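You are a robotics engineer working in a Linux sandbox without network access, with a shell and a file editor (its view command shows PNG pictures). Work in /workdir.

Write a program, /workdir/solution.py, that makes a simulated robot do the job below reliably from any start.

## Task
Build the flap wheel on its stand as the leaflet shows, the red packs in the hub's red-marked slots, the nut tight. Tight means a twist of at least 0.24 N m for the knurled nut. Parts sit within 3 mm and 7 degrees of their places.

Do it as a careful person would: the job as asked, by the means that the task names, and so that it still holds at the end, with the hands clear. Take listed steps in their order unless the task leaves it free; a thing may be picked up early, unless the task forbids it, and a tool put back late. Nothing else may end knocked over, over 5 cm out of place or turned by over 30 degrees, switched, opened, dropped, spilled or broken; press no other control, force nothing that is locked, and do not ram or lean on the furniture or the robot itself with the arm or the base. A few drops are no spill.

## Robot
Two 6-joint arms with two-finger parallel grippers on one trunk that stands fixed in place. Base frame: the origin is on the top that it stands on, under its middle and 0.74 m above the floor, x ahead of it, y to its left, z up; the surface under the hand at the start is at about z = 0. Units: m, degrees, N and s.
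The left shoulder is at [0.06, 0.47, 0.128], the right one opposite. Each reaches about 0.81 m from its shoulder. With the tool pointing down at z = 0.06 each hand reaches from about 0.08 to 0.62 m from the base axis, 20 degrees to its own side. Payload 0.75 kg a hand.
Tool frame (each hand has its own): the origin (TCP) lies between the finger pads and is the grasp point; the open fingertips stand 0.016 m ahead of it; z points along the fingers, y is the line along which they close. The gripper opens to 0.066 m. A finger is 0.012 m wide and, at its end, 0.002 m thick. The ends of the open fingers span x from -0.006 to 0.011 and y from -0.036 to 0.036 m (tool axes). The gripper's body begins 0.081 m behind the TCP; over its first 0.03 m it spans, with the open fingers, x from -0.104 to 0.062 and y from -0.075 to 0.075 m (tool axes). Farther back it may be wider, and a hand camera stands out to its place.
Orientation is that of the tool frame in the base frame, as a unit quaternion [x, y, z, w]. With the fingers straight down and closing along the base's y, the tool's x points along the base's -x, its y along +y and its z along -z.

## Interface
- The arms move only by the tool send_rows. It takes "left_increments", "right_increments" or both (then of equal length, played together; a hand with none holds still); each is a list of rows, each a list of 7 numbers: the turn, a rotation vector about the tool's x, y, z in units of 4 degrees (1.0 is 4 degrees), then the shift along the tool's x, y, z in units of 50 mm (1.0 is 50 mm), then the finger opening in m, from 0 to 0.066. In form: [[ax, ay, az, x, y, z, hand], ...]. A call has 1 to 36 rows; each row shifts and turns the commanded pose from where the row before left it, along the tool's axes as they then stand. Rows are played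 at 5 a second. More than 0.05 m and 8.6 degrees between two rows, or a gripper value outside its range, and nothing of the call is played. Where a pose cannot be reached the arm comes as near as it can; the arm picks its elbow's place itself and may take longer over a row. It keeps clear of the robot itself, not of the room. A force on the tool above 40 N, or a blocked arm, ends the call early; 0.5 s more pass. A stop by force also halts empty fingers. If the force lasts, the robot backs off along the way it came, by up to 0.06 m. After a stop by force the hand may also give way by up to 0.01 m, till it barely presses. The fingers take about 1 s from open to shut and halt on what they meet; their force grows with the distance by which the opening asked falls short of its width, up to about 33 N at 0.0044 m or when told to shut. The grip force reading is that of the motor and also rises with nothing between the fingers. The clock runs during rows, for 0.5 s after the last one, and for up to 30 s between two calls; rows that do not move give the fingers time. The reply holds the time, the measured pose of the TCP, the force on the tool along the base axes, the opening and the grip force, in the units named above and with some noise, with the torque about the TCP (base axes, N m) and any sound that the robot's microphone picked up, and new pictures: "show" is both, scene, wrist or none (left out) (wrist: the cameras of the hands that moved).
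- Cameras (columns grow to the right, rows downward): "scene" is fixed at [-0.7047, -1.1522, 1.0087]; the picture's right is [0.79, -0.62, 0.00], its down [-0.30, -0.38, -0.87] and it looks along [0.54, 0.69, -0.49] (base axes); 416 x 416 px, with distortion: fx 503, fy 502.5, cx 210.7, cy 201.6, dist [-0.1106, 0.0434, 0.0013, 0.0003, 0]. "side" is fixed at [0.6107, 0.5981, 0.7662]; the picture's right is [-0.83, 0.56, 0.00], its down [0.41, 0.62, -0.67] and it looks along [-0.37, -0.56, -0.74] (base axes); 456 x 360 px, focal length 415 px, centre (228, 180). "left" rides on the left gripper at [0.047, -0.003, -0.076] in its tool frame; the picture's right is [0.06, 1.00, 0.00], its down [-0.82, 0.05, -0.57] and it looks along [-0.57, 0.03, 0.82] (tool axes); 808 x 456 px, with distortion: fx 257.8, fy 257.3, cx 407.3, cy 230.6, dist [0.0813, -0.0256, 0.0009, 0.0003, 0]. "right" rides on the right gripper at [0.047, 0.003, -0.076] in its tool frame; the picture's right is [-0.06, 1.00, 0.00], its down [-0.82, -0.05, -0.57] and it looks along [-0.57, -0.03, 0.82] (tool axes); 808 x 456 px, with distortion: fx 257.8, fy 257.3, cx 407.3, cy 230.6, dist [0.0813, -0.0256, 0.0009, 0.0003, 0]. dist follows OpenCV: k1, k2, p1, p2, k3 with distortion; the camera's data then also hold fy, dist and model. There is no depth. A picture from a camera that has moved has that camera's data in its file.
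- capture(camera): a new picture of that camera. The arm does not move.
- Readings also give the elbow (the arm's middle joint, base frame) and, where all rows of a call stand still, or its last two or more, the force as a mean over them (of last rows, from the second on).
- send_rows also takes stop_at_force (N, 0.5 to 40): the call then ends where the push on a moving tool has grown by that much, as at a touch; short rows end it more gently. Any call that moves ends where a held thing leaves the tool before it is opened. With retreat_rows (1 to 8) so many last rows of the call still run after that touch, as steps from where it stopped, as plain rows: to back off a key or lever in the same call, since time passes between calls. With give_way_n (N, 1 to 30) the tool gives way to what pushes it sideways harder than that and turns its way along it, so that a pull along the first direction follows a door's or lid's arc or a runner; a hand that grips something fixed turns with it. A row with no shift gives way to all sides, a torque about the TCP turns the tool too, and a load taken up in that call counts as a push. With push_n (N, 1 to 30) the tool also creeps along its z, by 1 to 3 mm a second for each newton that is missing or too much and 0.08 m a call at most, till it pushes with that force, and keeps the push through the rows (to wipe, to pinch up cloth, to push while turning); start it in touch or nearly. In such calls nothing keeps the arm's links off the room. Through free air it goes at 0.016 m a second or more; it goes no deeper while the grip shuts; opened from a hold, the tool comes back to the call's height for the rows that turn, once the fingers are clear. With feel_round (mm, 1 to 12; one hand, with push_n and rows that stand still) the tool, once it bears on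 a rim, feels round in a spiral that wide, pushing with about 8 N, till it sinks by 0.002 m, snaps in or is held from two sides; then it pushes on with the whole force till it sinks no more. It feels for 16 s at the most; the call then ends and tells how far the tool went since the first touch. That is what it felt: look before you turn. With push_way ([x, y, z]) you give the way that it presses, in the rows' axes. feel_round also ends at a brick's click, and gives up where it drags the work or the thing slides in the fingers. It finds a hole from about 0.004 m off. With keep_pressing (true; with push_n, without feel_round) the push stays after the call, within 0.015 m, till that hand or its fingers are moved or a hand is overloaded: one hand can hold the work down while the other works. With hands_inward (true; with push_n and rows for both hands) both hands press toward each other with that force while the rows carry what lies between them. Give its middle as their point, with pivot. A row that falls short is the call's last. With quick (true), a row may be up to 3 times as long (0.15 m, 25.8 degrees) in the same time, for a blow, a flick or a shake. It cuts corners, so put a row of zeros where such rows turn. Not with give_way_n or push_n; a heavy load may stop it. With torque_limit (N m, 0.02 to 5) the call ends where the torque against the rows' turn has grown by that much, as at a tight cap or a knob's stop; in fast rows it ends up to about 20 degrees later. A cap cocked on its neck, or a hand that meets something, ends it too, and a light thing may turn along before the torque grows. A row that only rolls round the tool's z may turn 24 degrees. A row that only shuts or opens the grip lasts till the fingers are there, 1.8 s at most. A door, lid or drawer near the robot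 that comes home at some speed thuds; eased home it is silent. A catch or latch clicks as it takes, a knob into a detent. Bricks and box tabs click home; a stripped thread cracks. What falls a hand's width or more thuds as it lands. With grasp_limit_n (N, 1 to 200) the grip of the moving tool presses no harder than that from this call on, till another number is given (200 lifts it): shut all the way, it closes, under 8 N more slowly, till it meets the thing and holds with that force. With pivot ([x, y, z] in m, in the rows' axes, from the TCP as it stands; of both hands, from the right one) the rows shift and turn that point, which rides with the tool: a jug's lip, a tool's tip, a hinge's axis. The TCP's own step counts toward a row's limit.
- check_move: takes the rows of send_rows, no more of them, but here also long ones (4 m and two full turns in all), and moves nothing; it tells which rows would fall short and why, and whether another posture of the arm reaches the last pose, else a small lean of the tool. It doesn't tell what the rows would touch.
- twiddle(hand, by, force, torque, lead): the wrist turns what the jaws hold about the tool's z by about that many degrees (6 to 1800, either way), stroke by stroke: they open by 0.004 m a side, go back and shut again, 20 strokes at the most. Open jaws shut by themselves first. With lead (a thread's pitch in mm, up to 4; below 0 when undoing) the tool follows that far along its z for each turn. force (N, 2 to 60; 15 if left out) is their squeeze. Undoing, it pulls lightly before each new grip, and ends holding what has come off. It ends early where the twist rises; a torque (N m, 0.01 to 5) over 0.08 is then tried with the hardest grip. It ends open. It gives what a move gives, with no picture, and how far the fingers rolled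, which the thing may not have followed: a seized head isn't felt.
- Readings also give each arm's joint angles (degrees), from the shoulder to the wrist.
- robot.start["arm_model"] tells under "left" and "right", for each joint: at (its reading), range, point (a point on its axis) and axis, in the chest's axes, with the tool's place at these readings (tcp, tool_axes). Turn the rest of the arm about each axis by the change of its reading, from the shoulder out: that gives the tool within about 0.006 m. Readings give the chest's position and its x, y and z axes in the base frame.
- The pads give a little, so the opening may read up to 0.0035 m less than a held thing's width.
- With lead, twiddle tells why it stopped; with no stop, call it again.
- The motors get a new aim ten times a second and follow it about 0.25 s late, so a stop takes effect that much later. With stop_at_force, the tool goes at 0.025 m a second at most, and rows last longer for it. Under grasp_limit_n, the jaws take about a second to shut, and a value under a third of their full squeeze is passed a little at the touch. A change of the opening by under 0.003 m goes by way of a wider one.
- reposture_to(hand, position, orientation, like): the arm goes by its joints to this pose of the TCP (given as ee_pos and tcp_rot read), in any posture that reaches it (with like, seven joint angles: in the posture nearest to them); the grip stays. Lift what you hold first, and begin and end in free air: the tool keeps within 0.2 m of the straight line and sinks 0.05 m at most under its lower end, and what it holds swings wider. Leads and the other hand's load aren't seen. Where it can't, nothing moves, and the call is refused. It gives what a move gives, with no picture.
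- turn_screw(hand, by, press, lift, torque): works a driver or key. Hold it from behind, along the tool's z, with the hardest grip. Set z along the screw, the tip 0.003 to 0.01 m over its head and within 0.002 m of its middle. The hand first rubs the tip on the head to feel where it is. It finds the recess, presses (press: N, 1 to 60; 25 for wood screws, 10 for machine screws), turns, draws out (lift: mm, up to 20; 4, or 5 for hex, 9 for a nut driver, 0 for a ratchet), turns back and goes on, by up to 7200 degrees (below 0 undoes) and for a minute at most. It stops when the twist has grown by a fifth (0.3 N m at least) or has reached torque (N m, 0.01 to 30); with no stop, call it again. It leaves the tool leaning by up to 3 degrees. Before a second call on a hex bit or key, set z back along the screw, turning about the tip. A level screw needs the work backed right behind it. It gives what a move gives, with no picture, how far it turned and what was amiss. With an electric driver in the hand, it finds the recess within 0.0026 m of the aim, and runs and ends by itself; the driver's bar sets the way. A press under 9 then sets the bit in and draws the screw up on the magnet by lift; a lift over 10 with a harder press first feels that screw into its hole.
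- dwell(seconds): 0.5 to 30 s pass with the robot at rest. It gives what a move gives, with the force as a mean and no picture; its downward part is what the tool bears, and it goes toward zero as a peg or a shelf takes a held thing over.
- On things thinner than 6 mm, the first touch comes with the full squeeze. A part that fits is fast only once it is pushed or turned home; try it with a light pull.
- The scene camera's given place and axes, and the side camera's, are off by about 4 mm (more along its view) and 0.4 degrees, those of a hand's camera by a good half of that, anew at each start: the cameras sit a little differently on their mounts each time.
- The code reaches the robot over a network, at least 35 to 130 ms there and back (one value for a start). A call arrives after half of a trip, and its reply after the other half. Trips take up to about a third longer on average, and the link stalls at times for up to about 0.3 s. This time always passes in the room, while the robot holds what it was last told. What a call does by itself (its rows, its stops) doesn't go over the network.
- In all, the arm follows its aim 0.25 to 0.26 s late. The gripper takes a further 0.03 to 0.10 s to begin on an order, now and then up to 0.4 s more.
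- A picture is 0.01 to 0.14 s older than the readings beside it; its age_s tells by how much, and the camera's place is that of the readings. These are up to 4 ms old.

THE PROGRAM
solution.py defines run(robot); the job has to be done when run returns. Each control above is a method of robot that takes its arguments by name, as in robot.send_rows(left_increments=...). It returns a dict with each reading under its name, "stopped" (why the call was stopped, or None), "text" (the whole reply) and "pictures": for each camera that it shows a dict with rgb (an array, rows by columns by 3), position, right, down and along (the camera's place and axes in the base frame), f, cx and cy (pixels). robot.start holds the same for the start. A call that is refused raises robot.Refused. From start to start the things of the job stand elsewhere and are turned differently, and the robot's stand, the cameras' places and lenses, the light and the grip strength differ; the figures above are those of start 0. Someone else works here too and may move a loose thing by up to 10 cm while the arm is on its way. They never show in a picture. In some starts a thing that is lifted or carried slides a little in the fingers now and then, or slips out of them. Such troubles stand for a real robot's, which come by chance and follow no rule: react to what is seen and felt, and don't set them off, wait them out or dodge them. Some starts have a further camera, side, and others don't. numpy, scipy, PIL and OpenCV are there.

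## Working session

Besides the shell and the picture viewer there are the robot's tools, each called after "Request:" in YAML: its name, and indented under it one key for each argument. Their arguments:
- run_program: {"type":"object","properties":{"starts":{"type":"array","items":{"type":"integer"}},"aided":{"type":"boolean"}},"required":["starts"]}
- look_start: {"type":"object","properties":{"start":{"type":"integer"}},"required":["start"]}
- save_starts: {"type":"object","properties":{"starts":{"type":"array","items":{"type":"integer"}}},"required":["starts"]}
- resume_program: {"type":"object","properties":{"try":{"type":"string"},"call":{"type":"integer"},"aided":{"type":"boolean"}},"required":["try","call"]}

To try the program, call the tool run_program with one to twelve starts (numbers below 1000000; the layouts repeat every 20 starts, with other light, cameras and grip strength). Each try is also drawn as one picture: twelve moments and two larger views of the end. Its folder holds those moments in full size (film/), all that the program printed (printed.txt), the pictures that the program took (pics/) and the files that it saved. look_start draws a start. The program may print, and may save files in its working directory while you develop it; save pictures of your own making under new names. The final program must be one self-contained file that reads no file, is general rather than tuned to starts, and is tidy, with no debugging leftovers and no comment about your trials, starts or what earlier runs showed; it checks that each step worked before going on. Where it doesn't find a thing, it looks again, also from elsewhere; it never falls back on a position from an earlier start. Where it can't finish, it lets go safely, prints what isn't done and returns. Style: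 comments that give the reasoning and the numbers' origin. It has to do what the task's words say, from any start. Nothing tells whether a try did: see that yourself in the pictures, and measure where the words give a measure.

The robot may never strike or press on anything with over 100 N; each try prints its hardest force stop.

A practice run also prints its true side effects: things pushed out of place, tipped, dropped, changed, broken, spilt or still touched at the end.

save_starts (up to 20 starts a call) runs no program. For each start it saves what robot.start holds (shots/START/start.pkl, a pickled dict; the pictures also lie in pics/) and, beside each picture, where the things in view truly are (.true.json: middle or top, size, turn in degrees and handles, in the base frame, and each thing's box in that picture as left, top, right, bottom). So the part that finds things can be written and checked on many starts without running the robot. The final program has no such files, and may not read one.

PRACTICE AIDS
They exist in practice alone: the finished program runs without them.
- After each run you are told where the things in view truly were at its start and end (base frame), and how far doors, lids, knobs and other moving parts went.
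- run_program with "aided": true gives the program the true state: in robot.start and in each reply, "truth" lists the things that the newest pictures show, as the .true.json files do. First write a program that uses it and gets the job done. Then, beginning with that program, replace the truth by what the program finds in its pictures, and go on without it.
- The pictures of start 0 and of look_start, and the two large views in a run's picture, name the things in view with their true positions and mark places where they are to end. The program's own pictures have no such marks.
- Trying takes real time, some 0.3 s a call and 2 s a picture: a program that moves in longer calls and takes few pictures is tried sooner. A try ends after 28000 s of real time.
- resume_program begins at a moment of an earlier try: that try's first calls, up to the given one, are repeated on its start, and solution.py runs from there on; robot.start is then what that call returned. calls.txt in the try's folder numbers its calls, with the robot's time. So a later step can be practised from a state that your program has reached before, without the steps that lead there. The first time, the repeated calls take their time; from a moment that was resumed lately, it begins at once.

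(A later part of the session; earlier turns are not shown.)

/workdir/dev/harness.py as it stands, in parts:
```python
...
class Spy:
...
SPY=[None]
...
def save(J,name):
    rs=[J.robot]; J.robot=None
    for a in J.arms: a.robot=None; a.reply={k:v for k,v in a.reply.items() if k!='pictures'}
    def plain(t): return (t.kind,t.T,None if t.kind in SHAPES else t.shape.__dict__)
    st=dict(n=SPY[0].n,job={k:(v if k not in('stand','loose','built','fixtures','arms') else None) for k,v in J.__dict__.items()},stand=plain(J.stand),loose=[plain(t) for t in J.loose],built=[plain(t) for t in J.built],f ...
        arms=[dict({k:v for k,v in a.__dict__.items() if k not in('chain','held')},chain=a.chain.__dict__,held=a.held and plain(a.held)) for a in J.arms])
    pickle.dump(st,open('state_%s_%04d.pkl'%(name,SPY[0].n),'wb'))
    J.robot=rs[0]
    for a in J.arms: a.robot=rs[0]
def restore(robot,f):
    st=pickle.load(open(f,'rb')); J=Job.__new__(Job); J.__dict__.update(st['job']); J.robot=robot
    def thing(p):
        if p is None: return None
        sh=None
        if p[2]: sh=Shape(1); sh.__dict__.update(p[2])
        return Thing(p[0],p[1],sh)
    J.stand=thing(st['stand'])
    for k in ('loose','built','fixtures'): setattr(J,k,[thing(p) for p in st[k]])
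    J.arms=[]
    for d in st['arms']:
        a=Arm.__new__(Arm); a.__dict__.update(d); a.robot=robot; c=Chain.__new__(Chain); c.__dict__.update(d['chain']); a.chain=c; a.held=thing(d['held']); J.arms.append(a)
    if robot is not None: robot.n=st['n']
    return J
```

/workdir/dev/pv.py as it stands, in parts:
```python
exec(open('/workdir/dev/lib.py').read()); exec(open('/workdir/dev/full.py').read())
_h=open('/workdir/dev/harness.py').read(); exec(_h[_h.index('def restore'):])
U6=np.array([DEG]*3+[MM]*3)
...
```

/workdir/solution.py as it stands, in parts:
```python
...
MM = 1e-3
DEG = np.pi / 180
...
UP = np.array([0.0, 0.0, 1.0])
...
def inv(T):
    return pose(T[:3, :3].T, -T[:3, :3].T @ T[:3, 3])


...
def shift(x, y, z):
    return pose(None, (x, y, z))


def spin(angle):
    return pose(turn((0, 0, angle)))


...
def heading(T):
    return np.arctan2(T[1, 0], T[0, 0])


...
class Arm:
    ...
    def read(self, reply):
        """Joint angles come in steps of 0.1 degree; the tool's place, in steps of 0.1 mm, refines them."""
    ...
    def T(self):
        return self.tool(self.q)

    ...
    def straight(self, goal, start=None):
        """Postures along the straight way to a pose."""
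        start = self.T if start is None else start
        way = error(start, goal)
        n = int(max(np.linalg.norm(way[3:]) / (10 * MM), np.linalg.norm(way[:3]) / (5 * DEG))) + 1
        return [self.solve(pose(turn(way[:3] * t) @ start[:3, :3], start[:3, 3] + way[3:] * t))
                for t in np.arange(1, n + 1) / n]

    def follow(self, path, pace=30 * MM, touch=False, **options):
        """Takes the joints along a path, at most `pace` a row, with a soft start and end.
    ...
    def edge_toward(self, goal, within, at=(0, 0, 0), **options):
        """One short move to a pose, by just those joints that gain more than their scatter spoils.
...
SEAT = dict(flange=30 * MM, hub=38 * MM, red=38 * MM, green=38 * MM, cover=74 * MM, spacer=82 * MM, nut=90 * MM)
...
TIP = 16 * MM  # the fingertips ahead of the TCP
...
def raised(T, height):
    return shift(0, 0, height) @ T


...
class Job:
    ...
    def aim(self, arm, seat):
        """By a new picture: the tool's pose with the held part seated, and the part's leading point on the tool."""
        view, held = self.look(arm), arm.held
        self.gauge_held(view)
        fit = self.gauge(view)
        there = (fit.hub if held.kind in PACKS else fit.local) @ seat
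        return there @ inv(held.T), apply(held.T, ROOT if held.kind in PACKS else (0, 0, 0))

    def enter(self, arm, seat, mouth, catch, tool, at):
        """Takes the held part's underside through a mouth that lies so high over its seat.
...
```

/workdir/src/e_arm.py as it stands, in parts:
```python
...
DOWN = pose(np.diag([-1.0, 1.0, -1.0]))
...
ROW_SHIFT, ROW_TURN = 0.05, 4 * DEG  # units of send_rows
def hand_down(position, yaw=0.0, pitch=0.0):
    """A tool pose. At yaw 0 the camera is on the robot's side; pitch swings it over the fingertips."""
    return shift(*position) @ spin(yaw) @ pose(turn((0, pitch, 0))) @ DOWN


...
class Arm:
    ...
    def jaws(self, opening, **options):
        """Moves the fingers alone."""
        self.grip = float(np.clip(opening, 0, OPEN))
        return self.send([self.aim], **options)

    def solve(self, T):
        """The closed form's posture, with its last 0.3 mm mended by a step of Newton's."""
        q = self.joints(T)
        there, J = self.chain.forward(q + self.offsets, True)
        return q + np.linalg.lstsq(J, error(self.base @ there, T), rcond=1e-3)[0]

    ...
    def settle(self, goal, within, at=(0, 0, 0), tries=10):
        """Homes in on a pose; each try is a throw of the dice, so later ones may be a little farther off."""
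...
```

Request:
run_program:
  starts: [3,0,2]

```text
start 3: the program ran to its end; ended at 116 s after 34 calls; force stops 0; side effects: none; picture: runs/015_start3/film.png
truly, at the start (base frame, m): steel flange middle [0.328, 0.201, 0.004], turned -86.0 degrees; slotted hub middle [0.241, 0.114, 0.018], turned -117.0 degrees; red flap pack middle [0.09, 0.054, 0.018], turned 17.0 degrees; green flap pack middle [0.099, -0.209, 0.018], turned -174.0 degrees; red flap pack middle [0.156, -0.029, 0.018], turned -49.0 degrees; green flap pack middle [0.347, -0.301, 0.018], turned 91.0 degrees; red flap pack middle [0.375, -0.024, 0.018], turned 27.0 degrees; green flap pack middle [0.313, -0.149, 0.018], turned -80.0 degrees; red flap pack middle [0.309, 0.396, 0.018], turned 100.0 degrees; green flap pack middle [0.322, -0.423, 0.018], turned 145.0 degrees; blue cover plate middle [0.441, 0.243, 0.004], turned 128.0 degrees; black spacer middle [0.401, 0.051, 0.004], turned 89.0 degrees; knurled nut middle [0.073, -0.154, 0.009], turned 128.0 degrees; wire brush middle [0.61, 0.47, 0.02], turned -82.0 degrees; parts bin middle [0.58, -0.57, 0.063], turned -90.0 degrees; leaflet middle [0.579, -0.11, 0.133], turned -82.0 degrees
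truly, at the end (base frame, m): steel flange middle [0.295, -0.011, 0.034], turned -102.0 degrees; slotted hub middle [0.146, 0.132, 0.018], turned -117.0 degrees; red flap pack middle [0.09, 0.054, 0.018], turned 17.0 degrees; green flap pack middle [0.099, -0.209, 0.018], turned -174.0 degrees; red flap pack middle [0.156, -0.029, 0.018], turned -49.0 degrees; green flap pack middle [0.347, -0.301, 0.018], turned 91.0 degrees; red flap pack middle [0.375, -0.024, 0.018], turned 27.0 degrees; green flap pack middle [0.313, -0.149, 0.018], turned -80.0 degrees; red flap pack middle [0.309, 0.396, 0.018], turned 100.0 degrees; green flap pack middle [0.322, -0.423, 0.018], turned 145.0 degrees; blue cover plate middle [0.441, 0.243, 0.004], turned 128.0 degrees; black spacer middle [0.401, 0.051, 0.004], turned 89.0 degrees; knurled nut middle [0.073, -0.154, 0.009], turned 128.0 degrees; leaflet middle [0.579, -0.11, 0.133], turned -82.0 degrees; parts bin middle [0.58, -0.57, 0.063], turned -90.0 degrees
Trouble: the hub is not where it was
Traceback (most recent call last):
  File "solution.py", line 1697, in run
    try: Job(robot).work()
         ~~~~~~~~~~~~~~~^^
  File "solution.py", line 1604, in work
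    self.recover() if troubles else None
    ~~~~~~~~~~~~^^
  File "solution.py", line 1641, in g
    b=before(self,*a,**k) if before else None
      ~~~~~~^^^^^^^^^^^^^
  File "solution.py", line 1694, in <lambda>
    wrapm(Job,'recover',None,lambda J:save(J,'trouble'))
                                      ~~~~^^^^^^^^^^^^^
  File "solution.py", line 1671, in save
    pickle.dump(st,open('state_%s_%04d.pkl'%(name,SPY[0].n),'wb'))
    ~~~~~~~~~~~^^^^^^^^^^^^^^^^^^^^^^^^^^^^^^^^^^^^^^^^^^^^^^^^^^^
_pickle.PicklingError: Can't pickle <class '<run_path>.Thing'>: import of module '<run_path>' failed
time 140.10274124145508

start 0: the program ran to its end; ended at 656 s after 255 calls; force stops 0; side effects: fw nut is still touched; picture: runs/015_start0/film.png
truly, at the start (base frame, m): steel flange middle [0.126, 0.018, 0.004], turned -14.0 degrees; slotted hub middle [0.334, -0.337, 0.018], turned -46.0 degrees; red flap pack middle [0.248, 0.23, 0.018], turned -21.0 degrees; green flap pack middle [0.45, 0.007, 0.018], turned -86.0 degrees; red flap pack middle [0.367, 0.388, 0.018], turned 148.0 degrees; green flap pack middle [0.307, -0.111, 0.018], turned 165.0 degrees; red flap pack middle [0.089, 0.109, 0.018], turned 75.0 degrees; green flap pack middle [0.425, 0.201, 0.018], turned -40.0 degrees; red flap pack middle [0.131, 0.332, 0.018], turned 140.0 degrees; green flap pack middle [0.452, -0.208, 0.018], turned 8.0 degrees; blue cover plate middle [0.265, 0.293, 0.004], turned 179.0 degrees; black spacer middle [0.43, 0.089, 0.004], turned 3.0 degrees; knurled nut middle [0.13, -0.124, 0.009], turned 95.0 degrees; leaflet middle [0.602, 0.044, 0.133], turned -88.0 degrees
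truly, at the end (base frame, m): steel flange middle [0.295, 0.09, 0.034], turned -45.0 degrees; slotted hub middle [0.295, 0.09, 0.056], turned 0.0 degrees; red flap pack middle [0.296, 0.047, 0.055], turned -90.0 degrees; green flap pack middle [0.326, 0.121, 0.055], turned 45.0 degrees; red flap pack middle [0.252, 0.09, 0.055], turned 180.0 degrees; green flap pack middle [0.264, 0.059, 0.055], turned -135.0 degrees; red flap pack middle [0.339, 0.089, 0.055], turned 0.0 degrees; green flap pack middle [0.326, 0.059, 0.055], turned -45.0 degrees; red flap pack middle [0.295, 0.134, 0.055], turned 90.0 degrees; green flap pack middle [0.265, 0.121, 0.055], turned 135.0 degrees; blue cover plate middle [0.295, 0.09, 0.078], turned 164.0 degrees; black spacer middle [0.296, 0.09, 0.086], turned 34.0 degrees; knurled nut middle [0.295, 0.09, 0.108], turned 127.0 degrees; leaflet middle [0.602, 0.044, 0.133], turned -88.0 degrees; parts bin middle [0.58, -0.47, 0.063], turned -90.0 degrees
time 711.6330208778381

start 2: the program ran to its end; ended at 488 s after 189 calls; force stops 0; side effects: none; picture: runs/015_start2/film.png
truly, at the start (base frame, m): steel flange middle [0.146, 0.107, 0.004], turned -58.0 degrees; slotted hub middle [0.332, -0.353, 0.018], turned -63.0 degrees; red flap pack middle [0.101, -0.054, 0.018], turned 13.0 degrees; green flap pack middle [0.148, -0.125, 0.018], turned 89.0 degrees; red flap pack middle [0.128, 0.223, 0.018], turned -145.0 degrees; green flap pack middle [0.343, -0.155, 0.018], turned 155.0 degrees; red flap pack middle [0.391, 0.067, 0.018], turned -120.0 degrees; green flap pack middle [0.452, 0.054, 0.018], turned -93.0 degrees; red flap pack middle [0.405, 0.157, 0.018], turned -29.0 degrees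; green flap pack middle [0.373, -0.09, 0.018], turned 174.0 degrees; blue cover plate middle [0.301, 0.339, 0.004], turned -6.0 degrees; black spacer middle [0.462, -0.006, 0.004], turned -89.0 degrees; knurled nut middle [0.219, -0.037, 0.009], turned 47.0 degrees; leaflet middle [0.607, -0.054, 0.133], turned -90.0 degrees
truly, at the end (base frame, m): steel flange middle [0.294, -0.01, 0.034], turned -42.0 degrees; slotted hub middle [0.295, -0.01, 0.056], turned 0.0 degrees; red flap pack middle [0.295, -0.054, 0.055], turned -90.0 degrees; green flap pack middle [0.326, -0.04, 0.055], turned -45.0 degrees; red flap pack middle [0.294, 0.033, 0.055], turned 90.0 degrees; green flap pack middle [0.264, 0.021, 0.055], turned 135.0 degrees; red flap pack middle [0.338, -0.01, 0.055], turned 0.0 degrees; green flap pack middle [0.325, 0.021, 0.055], turned 45.0 degrees; red flap pack middle [0.251, -0.011, 0.055], turned -180.0 degrees; green flap pack middle [0.264, -0.041, 0.055], turned -135.0 degrees; blue cover plate middle [0.304, 0.341, 0.004], turned -9.0 degrees; black spacer middle [0.462, -0.006, 0.004], turned -89.0 degrees; knurled nut middle [0.219, -0.037, 0.009], turned 47.0 degrees; wire brush middle [0.61, 0.47, 0.02], turned -82.0 degrees; leaflet middle [0.607, -0.054, 0.133], turned -90.0 degrees; parts bin middle [0.58, -0.57, 0.063], turned -90.0 degrees
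Trouble: the cover has slipped out of the fingers
Traceback (most recent call last):
  File "solution.py", line 1697, in run
    try: Job(robot).work()
         ~~~~~~~~~~~~~~~^^
  File "solution.py", line 1604, in work
    self.recover() if troubles else None
    ~~~~~~~~~~~~^^
  File "solution.py", line 1641, in g
    b=before(self,*a,**k) if before else None
      ~~~~~~^^^^^^^^^^^^^
  File "solution.py", line 1694, in <lambda>
    wrapm(Job,'recover',None,lambda J:save(J,'trouble'))
                                      ~~~~^^^^^^^^^^^^^
  File "solution.py", line 1671, in save
    pickle.dump(st,open('state_%s_%04d.pkl'%(name,SPY[0].n),'wb'))
    ~~~~~~~~~~~^^^^^^^^^^^^^^^^^^^^^^^^^^^^^^^^^^^^^^^^^^^^^^^^^^^
_pickle.PicklingError: Can't pickle <class '<run_path>.Thing'>: import of module '<run_path>' failed
time 544.3654236793518
```

```bash
cd /workdir; grep -E "SEATED|TROUBLE|PUT|done|PICK" runs/015_start0/notes.txt; tail -12 runs/015_start0/notes.txt; echo; tail -8 runs/015_start2/notes.txt; tail -4 runs/015_start2/calls.log; echo;  tail -3 runs/015_start3/notes.txt; awk '{t+=$2; if ($0 ~ /show/) {p+=$2; np++} else {o+=$2; no++}} END {print t,p,np,o,no}' runs/015_start0/calls.log; sed -n 200,230p runs/015_start0/calls.log | cut -c1-100
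```

```text
[17] PICK left flange [12.36 1.56] pitch 0
[33] SEATED flange q0.82 133 height 0.6 [0.14 -0.22 -0.00 -0.43 -0.21 0.65]
[33] done flange 140
[33] PICK right hub [33.02 -33.95] pitch 0
[39] PUT hub [15.00 -1.50]
[44] PICK left hub [15.18 -1.56] pitch 0
[62] SEATED hub q0.87 425 height 0.2 [-0.14 -0.21 -0.02 0.09 -0.10 0.19]
[62] done hub 211
[62] PICK left red [24.61 22.81] pitch 4
[73] SEATED red q0.57 102 height 0.8 [-0.62 0.23 -0.01 0.03 0.18 0.82]
[73] done red 244
[73] PICK left red [8.63 10.80] pitch 4
[86] SEATED red q0.61 102 height -0.2 [0.05 0.64 0.05 0.03 -0.03 -0.19]
[86] done red 282
[86] PICK left red [36.57 38.59] pitch 4
[100] SEATED red q0.54 149 height 2.0 [-0.82 0.07 0.23 0.01 0.30 1.96]
[100] done red 327
[100] PICK left red [12.86 33.02] pitch 0
[105] PUT red [10.50 21.00]
[111] PICK left red [10.54 20.81] pitch 4
[126] SEATED red q0.59 103 height 0.0 [-0.14 0.51 -0.61 0.12 0.07 0.04]
[126] done red 398
[126] PICK left green [42.27 19.88] pitch 4
[139] SEATED green q0.60 103 height 0.4 [-0.49 0.34 -0.06 0.09 0.16 0.44]
[139] done green 430
[139] PICK right green [30.40 -11.35] pitch 4
[153] SEATED green q0.58 147 height 2.1 [0.09 0.16 0.27 -0.01 -0.05 2.13]
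[153] done green 467
[153] PICK left green [44.74 0.41] pitch 12
[169] SEATED green q0.58 99 height 0.6 [-0.08 0.09 -0.20 -0.03 0.04 0.60]
[169] done green 512
[169] PICK right green [44.79 -21.17] pitch 0
[177] PUT green [15.00 -1.50]
[182] PICK left green [15.33 -1.44] pitch 4
[201] SEATED green q0.46 103 height 0.9 [-0.07 0.07 -0.01 -0.01 0.02 0.92]
[201] done green 586
[201] PICK left cover [26.34 29.07] pitch 0
[212] SEATED cover q0.74 144 height 0.9 [0.01 0.49 0.00 -0.03 -0.15 0.92]
[212] done cover 616
[212] PICK left spacer [42.83 8.65] pitch 0
[226] SEATED spacer q0.73 84 height 1.7 [-0.08 -0.51 -0.00 -0.08 0.38 1.74]
[226] done spacer 651
[226] PICK right nut [12.72 -12.68] pitch 0
[234] PUT nut [15.00 -3.00]
[239] PICK left nut [14.96 -3.07] pitch 0
[255] done nut 712
[245] settle 3 [0.05 -0.14 -0.11 0.40 0.79 0.53]
[246] settle 0 [-0.00 0.09 -0.07 -0.28 0.06 0.70]
[247] jaws 0.0 -> 32.7 33.0
[248] held q0.54 75 [-0.00 0.00 -0.00 -0.01 -0.12 0.07] w 32.7
[249] held q0.66 78 [0.18 -1.91 -0.05 -0.52 0.04 0.92] w 32.7
[249] gauge q [0.83 0.00] [72, 0] local [0.02 -0.02 -0.00 0.13 0.08 0.10] hub [0.00 0.00 0.00]
[249]    part at [-0.19 2.15 116.58] turn [-0.47 -1.78 0.14]
[254] settle 4 [0.04 0.14 0.36 0.26 -0.41 0.38]
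[255] held q0.66 79 [0.00 -0.08 -0.00 -0.02 0.04 0.00] w 32.7
[255] gauge q [0.82 0.00] [72, 0] local [0.02 -0.03 0.00 0.22 0.24 0.09] hub [0.00 0.00 0.00]
[255]    part at [0.52 0.33 99.61] turn [0.20 -0.02 0.21]
[255] done nut 712

[181] done green 526
[181] PICK left cover [29.69 34.25] pitch 0
[184] measure cover q0.71 [0.02 0.01 -0.00 -0.08 -0.09 1.09]
[185] settle 0 [0.07 0.12 -0.03 0.94 -0.38 -0.57]
[186] settle 0 [0.08 0.03 0.35 0.80 -0.46 0.29]
[187] jaws 0.0 -> 56.8 32.8
[188] held q0.69 134 [-0.05 -0.16 0.01 0.39 -0.06 -0.14] w 56.8
[189] TROUBLE the cover has slipped out of the fingers
186 0.9 481.9 send_rows left 6 {} [0.3006, 0.336, 0.0189] 0.0657 0.1 [0.9, -1.6, 4.9] None []
187 1.1 483.4 send_rows left 1 {} [0.3003, 0.3363, 0.0181] 0.0568 32.8 [1.2, -0.5, 5.3] None []
188 2.6 485.2 send_rows left 6 {'show': 'wrist'} [0.3008, 0.3365, 0.0606] 0.0568 32.7 [1.0, -1.6, -7.7] None []
189 3.1 487.6 send_rows left 18 {'show': 'wrist'} [0.3437, 0.2499, 0.1254] 0.0002 23.5 [9.1, -5.6, 0.4] stopped in row 9 (left hand): the held thing left the tool; the commanded pose is now the measured one ['stopped in row 9 (left hand): the held thing left the tool; the commanded pose is now the measured one']

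[33] PICK left hub [24.76 11.35] pitch 0
[34] measure hub q0.03 [-0.00 -0.00 -9.80 4.40 4.69 0.10]
[34] TROUBLE the hub is not where it was
655.3 363.3 96 292 159
200 1.8 532.1 send_rows left 1 {} [0.2585, 0.1233, 0.061] 0.0195 0.1 [-3.5, 5.6, 0.2] None []
201 2.5 534.1 send_rows left 7 {'show': 'wrist'} [0.258, 0.1222, 0.1004] 0.0195 0.1 [0.1, -1.4, -7.4
202 6.6 541.7 send_rows left 32 {'show': 'wrist'} [0.2671, 0.2889, 0.0611] 0.0659 0.1 [0.3, -1.1, 5.
203 1.2 543.6 send_rows left 6 {} [0.2675, 0.2879, 0.029] 0.0659 0.1 [1.7, -0.2, 5.0] None []
204 1.2 545.4 send_rows left 6 {} [0.2677, 0.288, 0.0164] 0.0659 0.1 [0.7, -1.3, 4.6] None []
205 1.1 546.9 send_rows left 1 {} [0.2679, 0.2883, 0.0156] 0.055 33.5 [2.4, -2.1, 8.1] None []
206 2.5 548.7 send_rows left 6 {'show': 'wrist'} [0.2683, 0.2878, 0.0598] 0.055 32.5 [0.7, -0.7, -8.
207 3.8 552.3 send_rows left 14 {'show': 'wrist'} [0.298, 0.0838, 0.1287] 0.055 33.0 [-6.6, 11.6, -3
208 1.3 554.1 send_rows left 5 {} [0.2966, 0.083, 0.1219] 0.055 33.5 [7.1, -12.5, 0.9] None []
209 2.6 556.1 send_rows left 7 {'show': 'wrist'} [0.2967, 0.0829, 0.1125] 0.055 33.0 [0.3, -1.9, 4.5
210 3.3 558.8 send_rows left 9 {} [0.2964, 0.083, 0.0883] 0.055 32.5 [2.5, -4.9, 14.2] None []
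211 2.4 559.8 send_rows left 1 {} [0.2945, 0.081, 0.0873] 0.0628 0.1 [1.0, -3.9, 8.8] None []
212 3.4 561.8 send_rows left 7 {'show': 'wrist'} [0.2946, 0.0804, 0.1226] 0.063 0.1 [0.9, -1.5, -6.9
213 3.8 565.8 send_rows left 14 {'show': 'wrist'} [0.4319, 0.0827, 0.0583] 0.044 0.0 [1.4, -0.7, 3.9
214 1.0 567.6 send_rows left 6 {} [0.4297, 0.0815, 0.0259] 0.044 0.1 [1.6, -1.2, 5.8] None []
215 0.9 569.2 send_rows left 5 {} [0.4296, 0.082, 0.0254] 0.044 0.1 [13.4, -14.9, -2.1] None []
216 1.0 571.0 send_rows left 6 {} [0.4304, 0.0827, 0.0172] 0.044 0.1 [2.5, -2.6, 4.0] None []
217 0.8 572.2 send_rows left 1 {} [0.4302, 0.083, 0.0162] 0.0248 33.1 [-10.0, 10.6, 2.1] None []
218 2.5 574.1 send_rows left 6 {'show': 'wrist'} [0.4298, 0.083, 0.0607] 0.0248 33.1 [2.5, -4.1, -7.
219 4.4 577.1 send_rows left 11 {'show': 'wrist'} [0.2943, 0.0823, 0.1346] 0.0248 32.7 [8.6, -14.7, 
220 1.6 579.0 send_rows left 6 {} [0.2974, 0.0826, 0.1239] 0.0248 33.0 [0.7, -2.2, 5.0] None []
221 1.2 580.7 send_rows left 5 {} [0.2973, 0.0827, 0.124] 0.0248 33.0 [-0.4, 0.3, -2.8] None []
222 1.3 582.3 send_rows left 5 {} [0.2964, 0.0827, 0.1251] 0.0248 32.9 [-4.6, 6.2, -5.1] None []
223 4.0 584.3 send_rows left 7 {'show': 'wrist'} [0.297, 0.0824, 0.1146] 0.0248 33.3 [0.5, -1.0, 4.5
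224 4.3 586.7 send_rows left 8 {} [0.2972, 0.0824, 0.0971] 0.0248 33.3 [4.0, -6.8, 12.6] None []
225 2.7 587.7 send_rows left 1 {} [0.2967, 0.0822, 0.0962] 0.0324 0.0 [0.8, -3.2, 8.7] None []
226 3.8 589.5 send_rows left 6 {'show': 'wrist'} [0.2971, 0.0816, 0.1236] 0.0324 0.2 [0.4, -2.1, -7.
227 3.7 596.7 send_rows left 17 {} [0.2534, 0.4024, 0.2384] 0.0324 0.1 [6.8, -3.2, 4.7] None []
228 3.4 600.8 send_rows right 17 {'show': 'wrist'} [0.1275, -0.1204, 0.0663] 0.0517 0.1 [-1.4, -5.3,
229 1.5 602.5 send_rows right 5 {} [0.1267, -0.1219, 0.0395] 0.0517 0.0 [0.4, 0.4, 4.8] None []
230 1.4 604.1 send_rows right 5 {} [0.1268, -0.1203, 0.0402] 0.0517 0.1 [-1.4, -3.3, 2.0] None []
```

```bash
cd /workdir; python3 - <<'EOF'
def sub(f,a,b,n=1):
    s=open(f).read(); assert s.count(a)>=1,(f,a); open(f,'w').write(s.replace(a,b,n))
f='dev/harness.py'
sub(f,"('stand','loose','built','fixtures','arms')","('stand','loose','built','fixtures','arms','lost')")
sub(f,"loose=[plain(t) for t in J.loose],","loose=[plain(t) for t in J.loose],lost=[plain(t) for t in J.lost],")
sub(f,"for k in ('loose','built','fixtures'): setattr(J,k,[thing(p) for p in st[k]])","for k in ('loose','built','fixtures','lost'): setattr(J,k,[thing(p) for p in st.get(k,[])])")
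sub(f,"    for a in J.arms: a.robot=None; a.reply={k:v for k,v in a.reply.items() if k!='pictures'}","    reps=[a.reply for a in J.arms]\n    for a in J.arms: a.robot=None; a.reply={k:v for k,v in a.reply.items() if k!='pictures'}")
sub(f,"    for a in J.arms: a.robot=rs[0]\n","    for a,r in zip(J.arms,reps): a.robot=rs[0]; a.reply=r\n")
EOF
cat > dev/run3.py <<'EOF'
def run(robot):
    SPY[0]=robot=Spy(robot); t=time.time()
    J=restore(robot,'/workdir/runs/015_start0/state_nut_0255.pkl')
    arm=J.arms[0]; arm.read(robot.start)
    seat=raised(J.stand.T,SEAT['nut']); seat=seat@spin(heading(inv(seat)@arm.T@arm.held.T))
    def where(tag):
        print(tag,robot.last.get('time_s'),(inv(J.stand.T)@arm.T@arm.held.T)[:3,3]/MM,'j6 %.0f'%(arm.q[5]/DEG),'w %.1f'%(arm.width/MM),arm.reply['left_force'],arm.reply['left_ft_torque'],arm.reply['stopped'],[l for l in arm.reply['text'].split('\n') if not l.startswith(('left','right','chest','time'))])
    tool,at=J.aim(arm,seat); where('start')
    for z in (96,93):
        arm.edge_toward(raised(tool,(z-90)*MM),(0.8*DEG,.5*MM,1.5*MM),at,touch=True,look=True); J.aim(arm,seat); where(z)
    arm.read(robot.twiddle(hand='left',by=360,force=15,torque=0.35,lead=1.25)); where('tw360')
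    robot.capture(camera='left')
    for k in range(3):
        arm.read(robot.twiddle(hand='left',by=1440,force=15,torque=0.35,lead=1.25)); where('tw1440')
        robot.capture(camera='left')
    print('time',time.time()-t)
EOF
cat src/*.py dev/harness.py dev/run3.py > solution.py
```

```text
(no output)
```

Request:
resume_program:
  try: "runs/015_start0"
  call: 255

```text
start 0: the program crashed; ended at 653 s after 0 calls; force stops 0; side effects: fw nut is still touched; picture: runs/016_start0/film.png
truly, at the start (base frame, m): steel flange middle [0.126, 0.018, 0.004], turned -14.0 degrees; slotted hub middle [0.334, -0.337, 0.018], turned -46.0 degrees; red flap pack middle [0.248, 0.23, 0.018], turned -21.0 degrees; green flap pack middle [0.45, 0.007, 0.018], turned -86.0 degrees; red flap pack middle [0.367, 0.388, 0.018], turned 148.0 degrees; green flap pack middle [0.307, -0.111, 0.018], turned 165.0 degrees; red flap pack middle [0.089, 0.109, 0.018], turned 75.0 degrees; green flap pack middle [0.425, 0.201, 0.018], turned -40.0 degrees; red flap pack middle [0.131, 0.332, 0.018], turned 140.0 degrees; green flap pack middle [0.452, -0.208, 0.018], turned 8.0 degrees; blue cover plate middle [0.265, 0.293, 0.004], turned 179.0 degrees; black spacer middle [0.43, 0.089, 0.004], turned 3.0 degrees; knurled nut middle [0.13, -0.124, 0.009], turned 95.0 degrees; leaflet middle [0.602, 0.044, 0.133], turned -88.0 degrees
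truly, at the end (base frame, m): steel flange middle [0.295, 0.09, 0.034], turned -45.0 degrees; slotted hub middle [0.295, 0.09, 0.056], turned -1.0 degrees; red flap pack middle [0.295, 0.047, 0.055], turned -91.0 degrees; green flap pack middle [0.327, 0.121, 0.055], turned 44.0 degrees; red flap pack middle [0.252, 0.09, 0.055], turned 179.0 degrees; green flap pack middle [0.264, 0.06, 0.055], turned -136.0 degrees; red flap pack middle [0.339, 0.09, 0.055], turned -1.0 degrees; green flap pack middle [0.326, 0.059, 0.055], turned -46.0 degrees; red flap pack middle [0.296, 0.134, 0.055], turned 89.0 degrees; green flap pack middle [0.265, 0.122, 0.055], turned 135.0 degrees; blue cover plate middle [0.295, 0.089, 0.078], turned 164.0 degrees; black spacer middle [0.295, 0.089, 0.086], turned 33.0 degrees; knurled nut middle [0.297, 0.086, 0.112], turned 136.0 degrees; leaflet middle [0.602, 0.044, 0.133], turned -88.0 degrees; parts bin middle [0.58, -0.47, 0.063], turned -90.0 degrees
Traceback (most recent call last):
  File "solution.py", line 1696, in run
    tool,at=J.aim(arm,seat); where('start')
                             ~~~~~^^^^^^^^^
  File "solution.py", line 1695, in where
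    print(tag,robot.last.get('time_s'),(inv(J.stand.T)@arm.T@arm.held.T)[:3,3]/MM,'j6 %.0f'%(arm.q[5]/DEG),'w %.1f'%(arm.width/MM),arm.reply['left_force'],arm.reply['left_ft_torque'],arm.reply['stopped'],[l for l in arm.reply['text'].split('\n') if not l.startswith(('left','right','chest','time'))])
              ^^^^^^^^^^^^^^
AttributeError: 'function' object has no attribute 'get'
```

```bash
cd /workdir; cat > dev/run3.py <<'EOF'
def run(robot):
    SPY[0]=robot=Spy(robot); t=time.time()
    J=restore(robot,'/workdir/runs/015_start0/state_nut_0255.pkl')
    arm=J.arms[0]; arm.read(robot.start)
    seat=raised(J.stand.T,SEAT['nut']); seat=seat@spin(heading(inv(seat)@arm.T@arm.held.T))
    def where(tag):
        print(tag,arm.reply.get('time_s'),(inv(J.stand.T)@arm.T@arm.held.T)[:3,3]/MM,'j6 %.0f'%(arm.q[5]/DEG),'w %.1f'%(arm.width/MM),arm.reply['left_force'],arm.reply['left_ft_torque'],arm.reply['stopped'],[l for l in arm.reply['text'].split('\n') if not l.startswith(('left','right','chest','time'))])
    arm.follow(arm.straight(raised(arm.T,20*MM)),look=True)
    tool,at=J.aim(arm,seat); where('start')
    tool,at=J.enter(arm,seat,15*MM,1.5*MM,tool,at); where('entered')
    for z in (96,93):
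        arm.edge_toward(raised(tool,(z-90)*MM),(0.8*DEG,.5*MM,1.5*MM),at,touch=True,look=True); J.aim(arm,seat); where(z)
    arm.read(robot.twiddle(hand='left',by=360,force=15,torque=0.35,lead=1.25)); where('tw360')
    robot.capture(camera='left')
    for k in range(3):
        arm.read(robot.twiddle(hand='left',by=1440,force=15,torque=0.35,lead=1.25)); where('tw1440')
        robot.capture(camera='left')
    print('time',time.time()-t)
EOF
cat src/*.py dev/harness.py dev/run3.py > solution.py
```

```text
(no output)
```

Request:
resume_program:
  try: "runs/015_start0"
  call: 255

```text
start 0: the program ran to its end; ended at 907 s after 20 calls; force stops 0; side effects: fw cover is still touched; fw nut is still touched; picture: runs/017_start0/film.png
truly, at the start (base frame, m): steel flange middle [0.126, 0.018, 0.004], turned -14.0 degrees; slotted hub middle [0.334, -0.337, 0.018], turned -46.0 degrees; red flap pack middle [0.248, 0.23, 0.018], turned -21.0 degrees; green flap pack middle [0.45, 0.007, 0.018], turned -86.0 degrees; red flap pack middle [0.367, 0.388, 0.018], turned 148.0 degrees; green flap pack middle [0.307, -0.111, 0.018], turned 165.0 degrees; red flap pack middle [0.089, 0.109, 0.018], turned 75.0 degrees; green flap pack middle [0.425, 0.201, 0.018], turned -40.0 degrees; red flap pack middle [0.131, 0.332, 0.018], turned 140.0 degrees; green flap pack middle [0.452, -0.208, 0.018], turned 8.0 degrees; blue cover plate middle [0.265, 0.293, 0.004], turned 179.0 degrees; black spacer middle [0.43, 0.089, 0.004], turned 3.0 degrees; knurled nut middle [0.13, -0.124, 0.009], turned 95.0 degrees; leaflet middle [0.602, 0.044, 0.133], turned -88.0 degrees
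truly, at the end (base frame, m): steel flange middle [0.295, 0.09, 0.034], turned -46.0 degrees; slotted hub middle [0.295, 0.09, 0.056], turned -1.0 degrees; red flap pack middle [0.295, 0.047, 0.055], turned -91.0 degrees; green flap pack middle [0.327, 0.121, 0.055], turned 44.0 degrees; red flap pack middle [0.252, 0.091, 0.055], turned 179.0 degrees; green flap pack middle [0.264, 0.06, 0.055], turned -136.0 degrees; red flap pack middle [0.339, 0.09, 0.055], turned -1.0 degrees; green flap pack middle [0.326, 0.059, 0.055], turned -46.0 degrees; red flap pack middle [0.296, 0.134, 0.055], turned 89.0 degrees; green flap pack middle [0.265, 0.122, 0.055], turned 134.0 degrees; blue cover plate middle [0.294, 0.09, 0.078], turned -176.0 degrees; black spacer middle [0.294, 0.089, 0.086], turned 48.0 degrees; knurled nut middle [0.295, 0.09, 0.103], turned -1.0 degrees; leaflet middle [0.602, 0.044, 0.133], turned -88.0 degrees; parts bin middle [0.58, -0.47, 0.063], turned -90.0 degrees
start 655.0 [2.81 -4.68 123.87] j6 1 w 31.0 [1.1, -1.6, -7.2] [-0.29, -0.22, -0.02] None []
entered 670.6 [0.30 0.10 98.71] j6 1 w 30.9 [-3.0, 5.3, -1.8] [-0.31, -0.08, 0.02] None []
96 672.4 [0.39 -0.15 97.88] j6 1 w 31.0 [-2.8, 4.4, 0.5] [0.33, 0.04, 0.02] None []
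93 674.4 [0.37 -0.18 97.82] j6 1 w 30.9 [-1.8, 2.1, 11.1] [0.0, 0.11, -0.04] None []
tw360 736.2 [0.19 -0.28 84.17] j6 -146 w 66.1 [-3.4, 5.5, -0.5] [-0.35, -0.08, 0.06] None ['fingers rolled: 319.0', 'strokes: 4']
tw1440 807.1 [-1.26 -0.60 89.26] j6 -146 w 66.1 [-6.6, 9.0, -1.5] [-0.08, -0.16, -0.01] None ['fingers rolled: 277.0', 'strokes: 5']
tw1440 876.2 [1.49 -1.29 80.02] j6 -175 w 66.1 [-1.5, 1.0, 2.3] [-0.36, -0.04, 0.07] None ['fingers rolled: 285.0', 'strokes: 4']
tw1440 907.1 [7.44 -11.70 83.22] j6 5 w 29.7 [1.6, -4.6, 4.7] [0.34, 0.17, -0.01] the grip shut on nothing ['fingers rolled: 0.0', 'strokes: 0', 'stopped: the grip shut on nothing']
time 244.58225178718567
```

```bash
cd /workdir; python3 - <<'EOF'
def sub(f,a,b,n=1):
    s=open(f).read(); assert s.count(a)>=1,(f,a); open(f,'w').write(s.replace(a,b,n))
sub('src/e_arm.py','''    def solve(self, T):''','''    def roll(self, angle, step, **options):
        """Turns the last joint alone, about the tool's z, by at most `step` a row. True if it went all the way."""
        count = int(np.ceil(abs(angle) / step))
        rows = [[0, 0, angle / count / ROW_TURN, 0, 0, 0, self.grip]] * count
        self.read(self.robot.send_rows(**{self.hand + "_increments": rows}, **options))
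        self.aim = self.q if self.reply["stopped"] else self.aim + np.eye(6)[5] * self.chain.signs[5] * angle
        return not self.reply["stopped"]

    def solve(self, T):''')
EOF
cat > dev/run3.py <<'EOF'
def run(robot):
    SPY[0]=robot=Spy(robot); t=time.time()
    J=restore(robot,'/workdir/runs/015_start0/state_nut_0255.pkl')
    arm=J.arms[0]; arm.read(robot.start); print([a.chain.signs for a in J.arms])
    seat=raised(J.stand.T,SEAT['nut']); seat=seat@spin(heading(inv(seat)@arm.T@arm.held.T))
    def where(tag):
        print(tag,arm.reply.get('time_s'),(inv(J.stand.T)@arm.T@shift(0,0,TIP))[:3,3]/MM,'j6 %.0f'%(arm.q[5]/DEG),'w %.1f'%(arm.width/MM),arm.reply['left_force'],arm.reply['left_ft_torque'],[l for l in arm.reply['text'].split('\n') if not l.startswith(('left','right','chest','time'))])
    arm.follow(arm.straight(raised(arm.T,20*MM)),look=True)
    tool,at=J.aim(arm,seat); where('start')
    tool,at=J.enter(arm,seat,15*MM,1.5*MM,tool,at); where('entered')
    arm.edge_toward(raised(tool,5*MM),(0.8*DEG,.5*MM,1.5*MM),at,touch=True); where('pushed')
    s=arm.chain.signs[5]
    axis=tool@arm.held.T
    for k in range(12):
        ok=arm.roll(min(140*DEG-s*arm.q[5],280*DEG),8*DEG,torque_limit=0.25); where('stroke')
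        if not ok: break
        arm.jaws(50*MM); arm.roll(-140*DEG-s*arm.q[5],23*DEG); where('back')
        goal=hand_down(axis[:3,3]+UP*(3*MM+TIP),heading(arm.T@inv(DOWN)))
        arm.settle(goal,(1*DEG,1*MM,2*MM),tries=4); arm.jaws(0); where('shut')
    for k in range(8):
        arm.roll(3*DEG,1*DEG); where('more')
    arm.jaws(50*MM); arm.follow(arm.straight(raised(arm.T,30*MM)),look=True)
    print('time',time.time()-t)
EOF
cat src/*.py dev/harness.py dev/run3.py > solution.py
```

```text
(no output)
```

Request:
resume_program:
  try: "runs/015_start0"
  call: 255

```text
start 0: the program ran to its end; ended at 813 s after 64 calls; force stops 0; side effects: none; picture: runs/018_start0/film.png
truly, at the start (base frame, m): steel flange middle [0.126, 0.018, 0.004], turned -14.0 degrees; slotted hub middle [0.334, -0.337, 0.018], turned -46.0 degrees; red flap pack middle [0.248, 0.23, 0.018], turned -21.0 degrees; green flap pack middle [0.45, 0.007, 0.018], turned -86.0 degrees; red flap pack middle [0.367, 0.388, 0.018], turned 148.0 degrees; green flap pack middle [0.307, -0.111, 0.018], turned 165.0 degrees; red flap pack middle [0.089, 0.109, 0.018], turned 75.0 degrees; green flap pack middle [0.425, 0.201, 0.018], turned -40.0 degrees; red flap pack middle [0.131, 0.332, 0.018], turned 140.0 degrees; green flap pack middle [0.452, -0.208, 0.018], turned 8.0 degrees; blue cover plate middle [0.265, 0.293, 0.004], turned 179.0 degrees; black spacer middle [0.43, 0.089, 0.004], turned 3.0 degrees; knurled nut middle [0.13, -0.124, 0.009], turned 95.0 degrees; leaflet middle [0.602, 0.044, 0.133], turned -88.0 degrees
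truly, at the end (base frame, m): steel flange middle [0.295, 0.09, 0.034], turned -45.0 degrees; slotted hub middle [0.295, 0.09, 0.056], turned -1.0 degrees; red flap pack middle [0.295, 0.047, 0.055], turned -91.0 degrees; green flap pack middle [0.327, 0.121, 0.055], turned 44.0 degrees; red flap pack middle [0.252, 0.09, 0.055], turned 179.0 degrees; green flap pack middle [0.264, 0.06, 0.055], turned -136.0 degrees; red flap pack middle [0.339, 0.09, 0.055], turned -1.0 degrees; green flap pack middle [0.326, 0.059, 0.055], turned -46.0 degrees; red flap pack middle [0.296, 0.134, 0.055], turned 89.0 degrees; green flap pack middle [0.265, 0.122, 0.055], turned 134.0 degrees; blue cover plate middle [0.295, 0.089, 0.078], turned 164.0 degrees; black spacer middle [0.295, 0.089, 0.086], turned 33.0 degrees; knurled nut middle [0.295, 0.09, 0.098], turned 103.0 degrees; leaflet middle [0.602, 0.044, 0.133], turned -88.0 degrees; parts bin middle [0.58, -0.47, 0.063], turned -90.0 degrees
.91] j6 139 w 30.5 [6.8, -11.7, 0.7] [0.18, 0.03, -0.03] []
stroke 705.0 [-0.44 0.28 92.22] j6 -140 w 30.5 [6.8, -11.3, -0.2] [0.25, 0.14, 0.1] []
back 709.3 [-0.09 2.69 93.02] j6 139 w 49.8 [5.4, -7.9, -0.5] [0.38, 0.1, -0.02] []
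shut 711.9 [-0.68 -1.89 93.72] j6 140 w 30.8 [-5.8, 11.2, -0.4] [-0.25, -0.3, -0.07] []
stroke 720.8 [1.93 -0.35 92.39] j6 -139 w 30.7 [-4.9, 8.1, 0.0] [0.17, -0.07, 0.07] []
back 725.0 [1.31 -3.26 93.39] j6 139 w 49.7 [2.1, -3.2, 1.7] [0.2, 0.17, 0.03] []
shut 729.4 [-0.72 -2.86 93.19] j6 139 w 30.5 [-7.1, 10.9, -0.1] [-0.23, -0.19, -0.06] []
stroke 737.8 [2.63 -0.67 91.80] j6 -139 w 30.5 [-5.1, 7.9, -0.9] [0.42, -0.14, 0.01] []
back 742.5 [1.91 -3.54 92.58] j6 139 w 49.7 [-2.0, 4.4, 0.3] [0.02, 0.15, 0.0] []
shut 745.4 [0.12 0.68 92.39] j6 139 w 30.8 [6.4, -9.4, -1.5] [0.17, 0.1, 0.02] []
stroke 753.0 [-0.53 0.07 91.37] j6 -139 w 30.8 [6.9, -11.4, 0.2] [0.12, 0.1, 0.03] []
back 757.3 [-1.30 1.55 92.30] j6 139 w 49.7 [3.4, -6.5, -3.3] [0.06, -0.06, -0.01] []
shut 761.7 [0.26 2.08 92.02] j6 139 w 30.9 [5.3, -7.5, -0.4] [-0.21, 0.02, -0.02] []
stroke 769.4 [-1.41 0.65 91.72] j6 -139 w 30.5 [7.2, -11.0, 0.0] [-0.18, 0.06, 0.06] []
back 773.9 [-1.99 2.27 92.74] j6 139 w 49.6 [3.5, -4.8, -3.7] [-0.12, -0.14, -0.01] []
shut 778.3 [-0.33 -0.29 93.29] j6 138 w 30.9 [3.7, -7.4, 0.2] [0.07, 0.11, -0.05] []
stroke 785.9 [0.06 -0.13 92.68] j6 -139 w 30.9 [4.0, -7.8, -1.8] [0.21, 0.29, 0.08] []
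back 790.5 [-0.56 2.51 94.00] j6 139 w 49.8 [3.1, -6.2, -1.6] [0.2, 0.14, -0.03] []
shut 794.8 [0.20 1.15 92.65] j6 140 w 30.6 [8.8, -12.1, -0.6] [0.49, 0.03, 0.0] []
stroke 800.2 [0.19 -0.50 92.66] j6 -25 w 30.9 [0.2, 0.3, 0.4] [0.03, 0.02, -0.17] ['stopped in row 22 (left hand): the torque grew by the amount asked; the commanded pose is now the measured one']
more 801.4 [0.19 -0.50 92.66] j6 -25 w 30.9 [0.9, -2.6, 1.4] [0.2, -0.12, 0.34] []
more 802.6 [0.18 -0.48 92.66] j6 -27 w 30.9 [-0.7, 0.5, -0.6] [-0.18, 0.01, 0.46] []
more 803.8 [0.16 -0.48 92.67] j6 -30 w 30.9 [-1.0, 0.6, 0.3] [-0.12, -0.03, 0.51] []
more 805.0 [0.07 -0.50 92.68] j6 -33 w 30.8 [-4.4, 5.6, -0.5] [-0.3, -0.21, 0.51] []
more 806.2 [0.05 -0.50 92.68] j6 -35 w 30.8 [-3.4, 4.8, 0.5] [-0.32, -0.21, 0.56] []
more 807.5 [0.05 -0.38 92.67] j6 -38 w 30.8 [-4.8, 5.2, 0.2] [-0.32, -0.25, 0.59] []
more 808.7 [-0.05 -0.36 92.59] j6 -41 w 30.9 [-3.8, 5.1, -0.2] [-0.32, -0.24, 0.67] []
more 809.9 [-0.18 0.27 92.39] j6 -44 w 31.6 [-4.0, 4.3, 0.1] [-0.3, -0.15, 0.59] []
time 173.59347009658813
```

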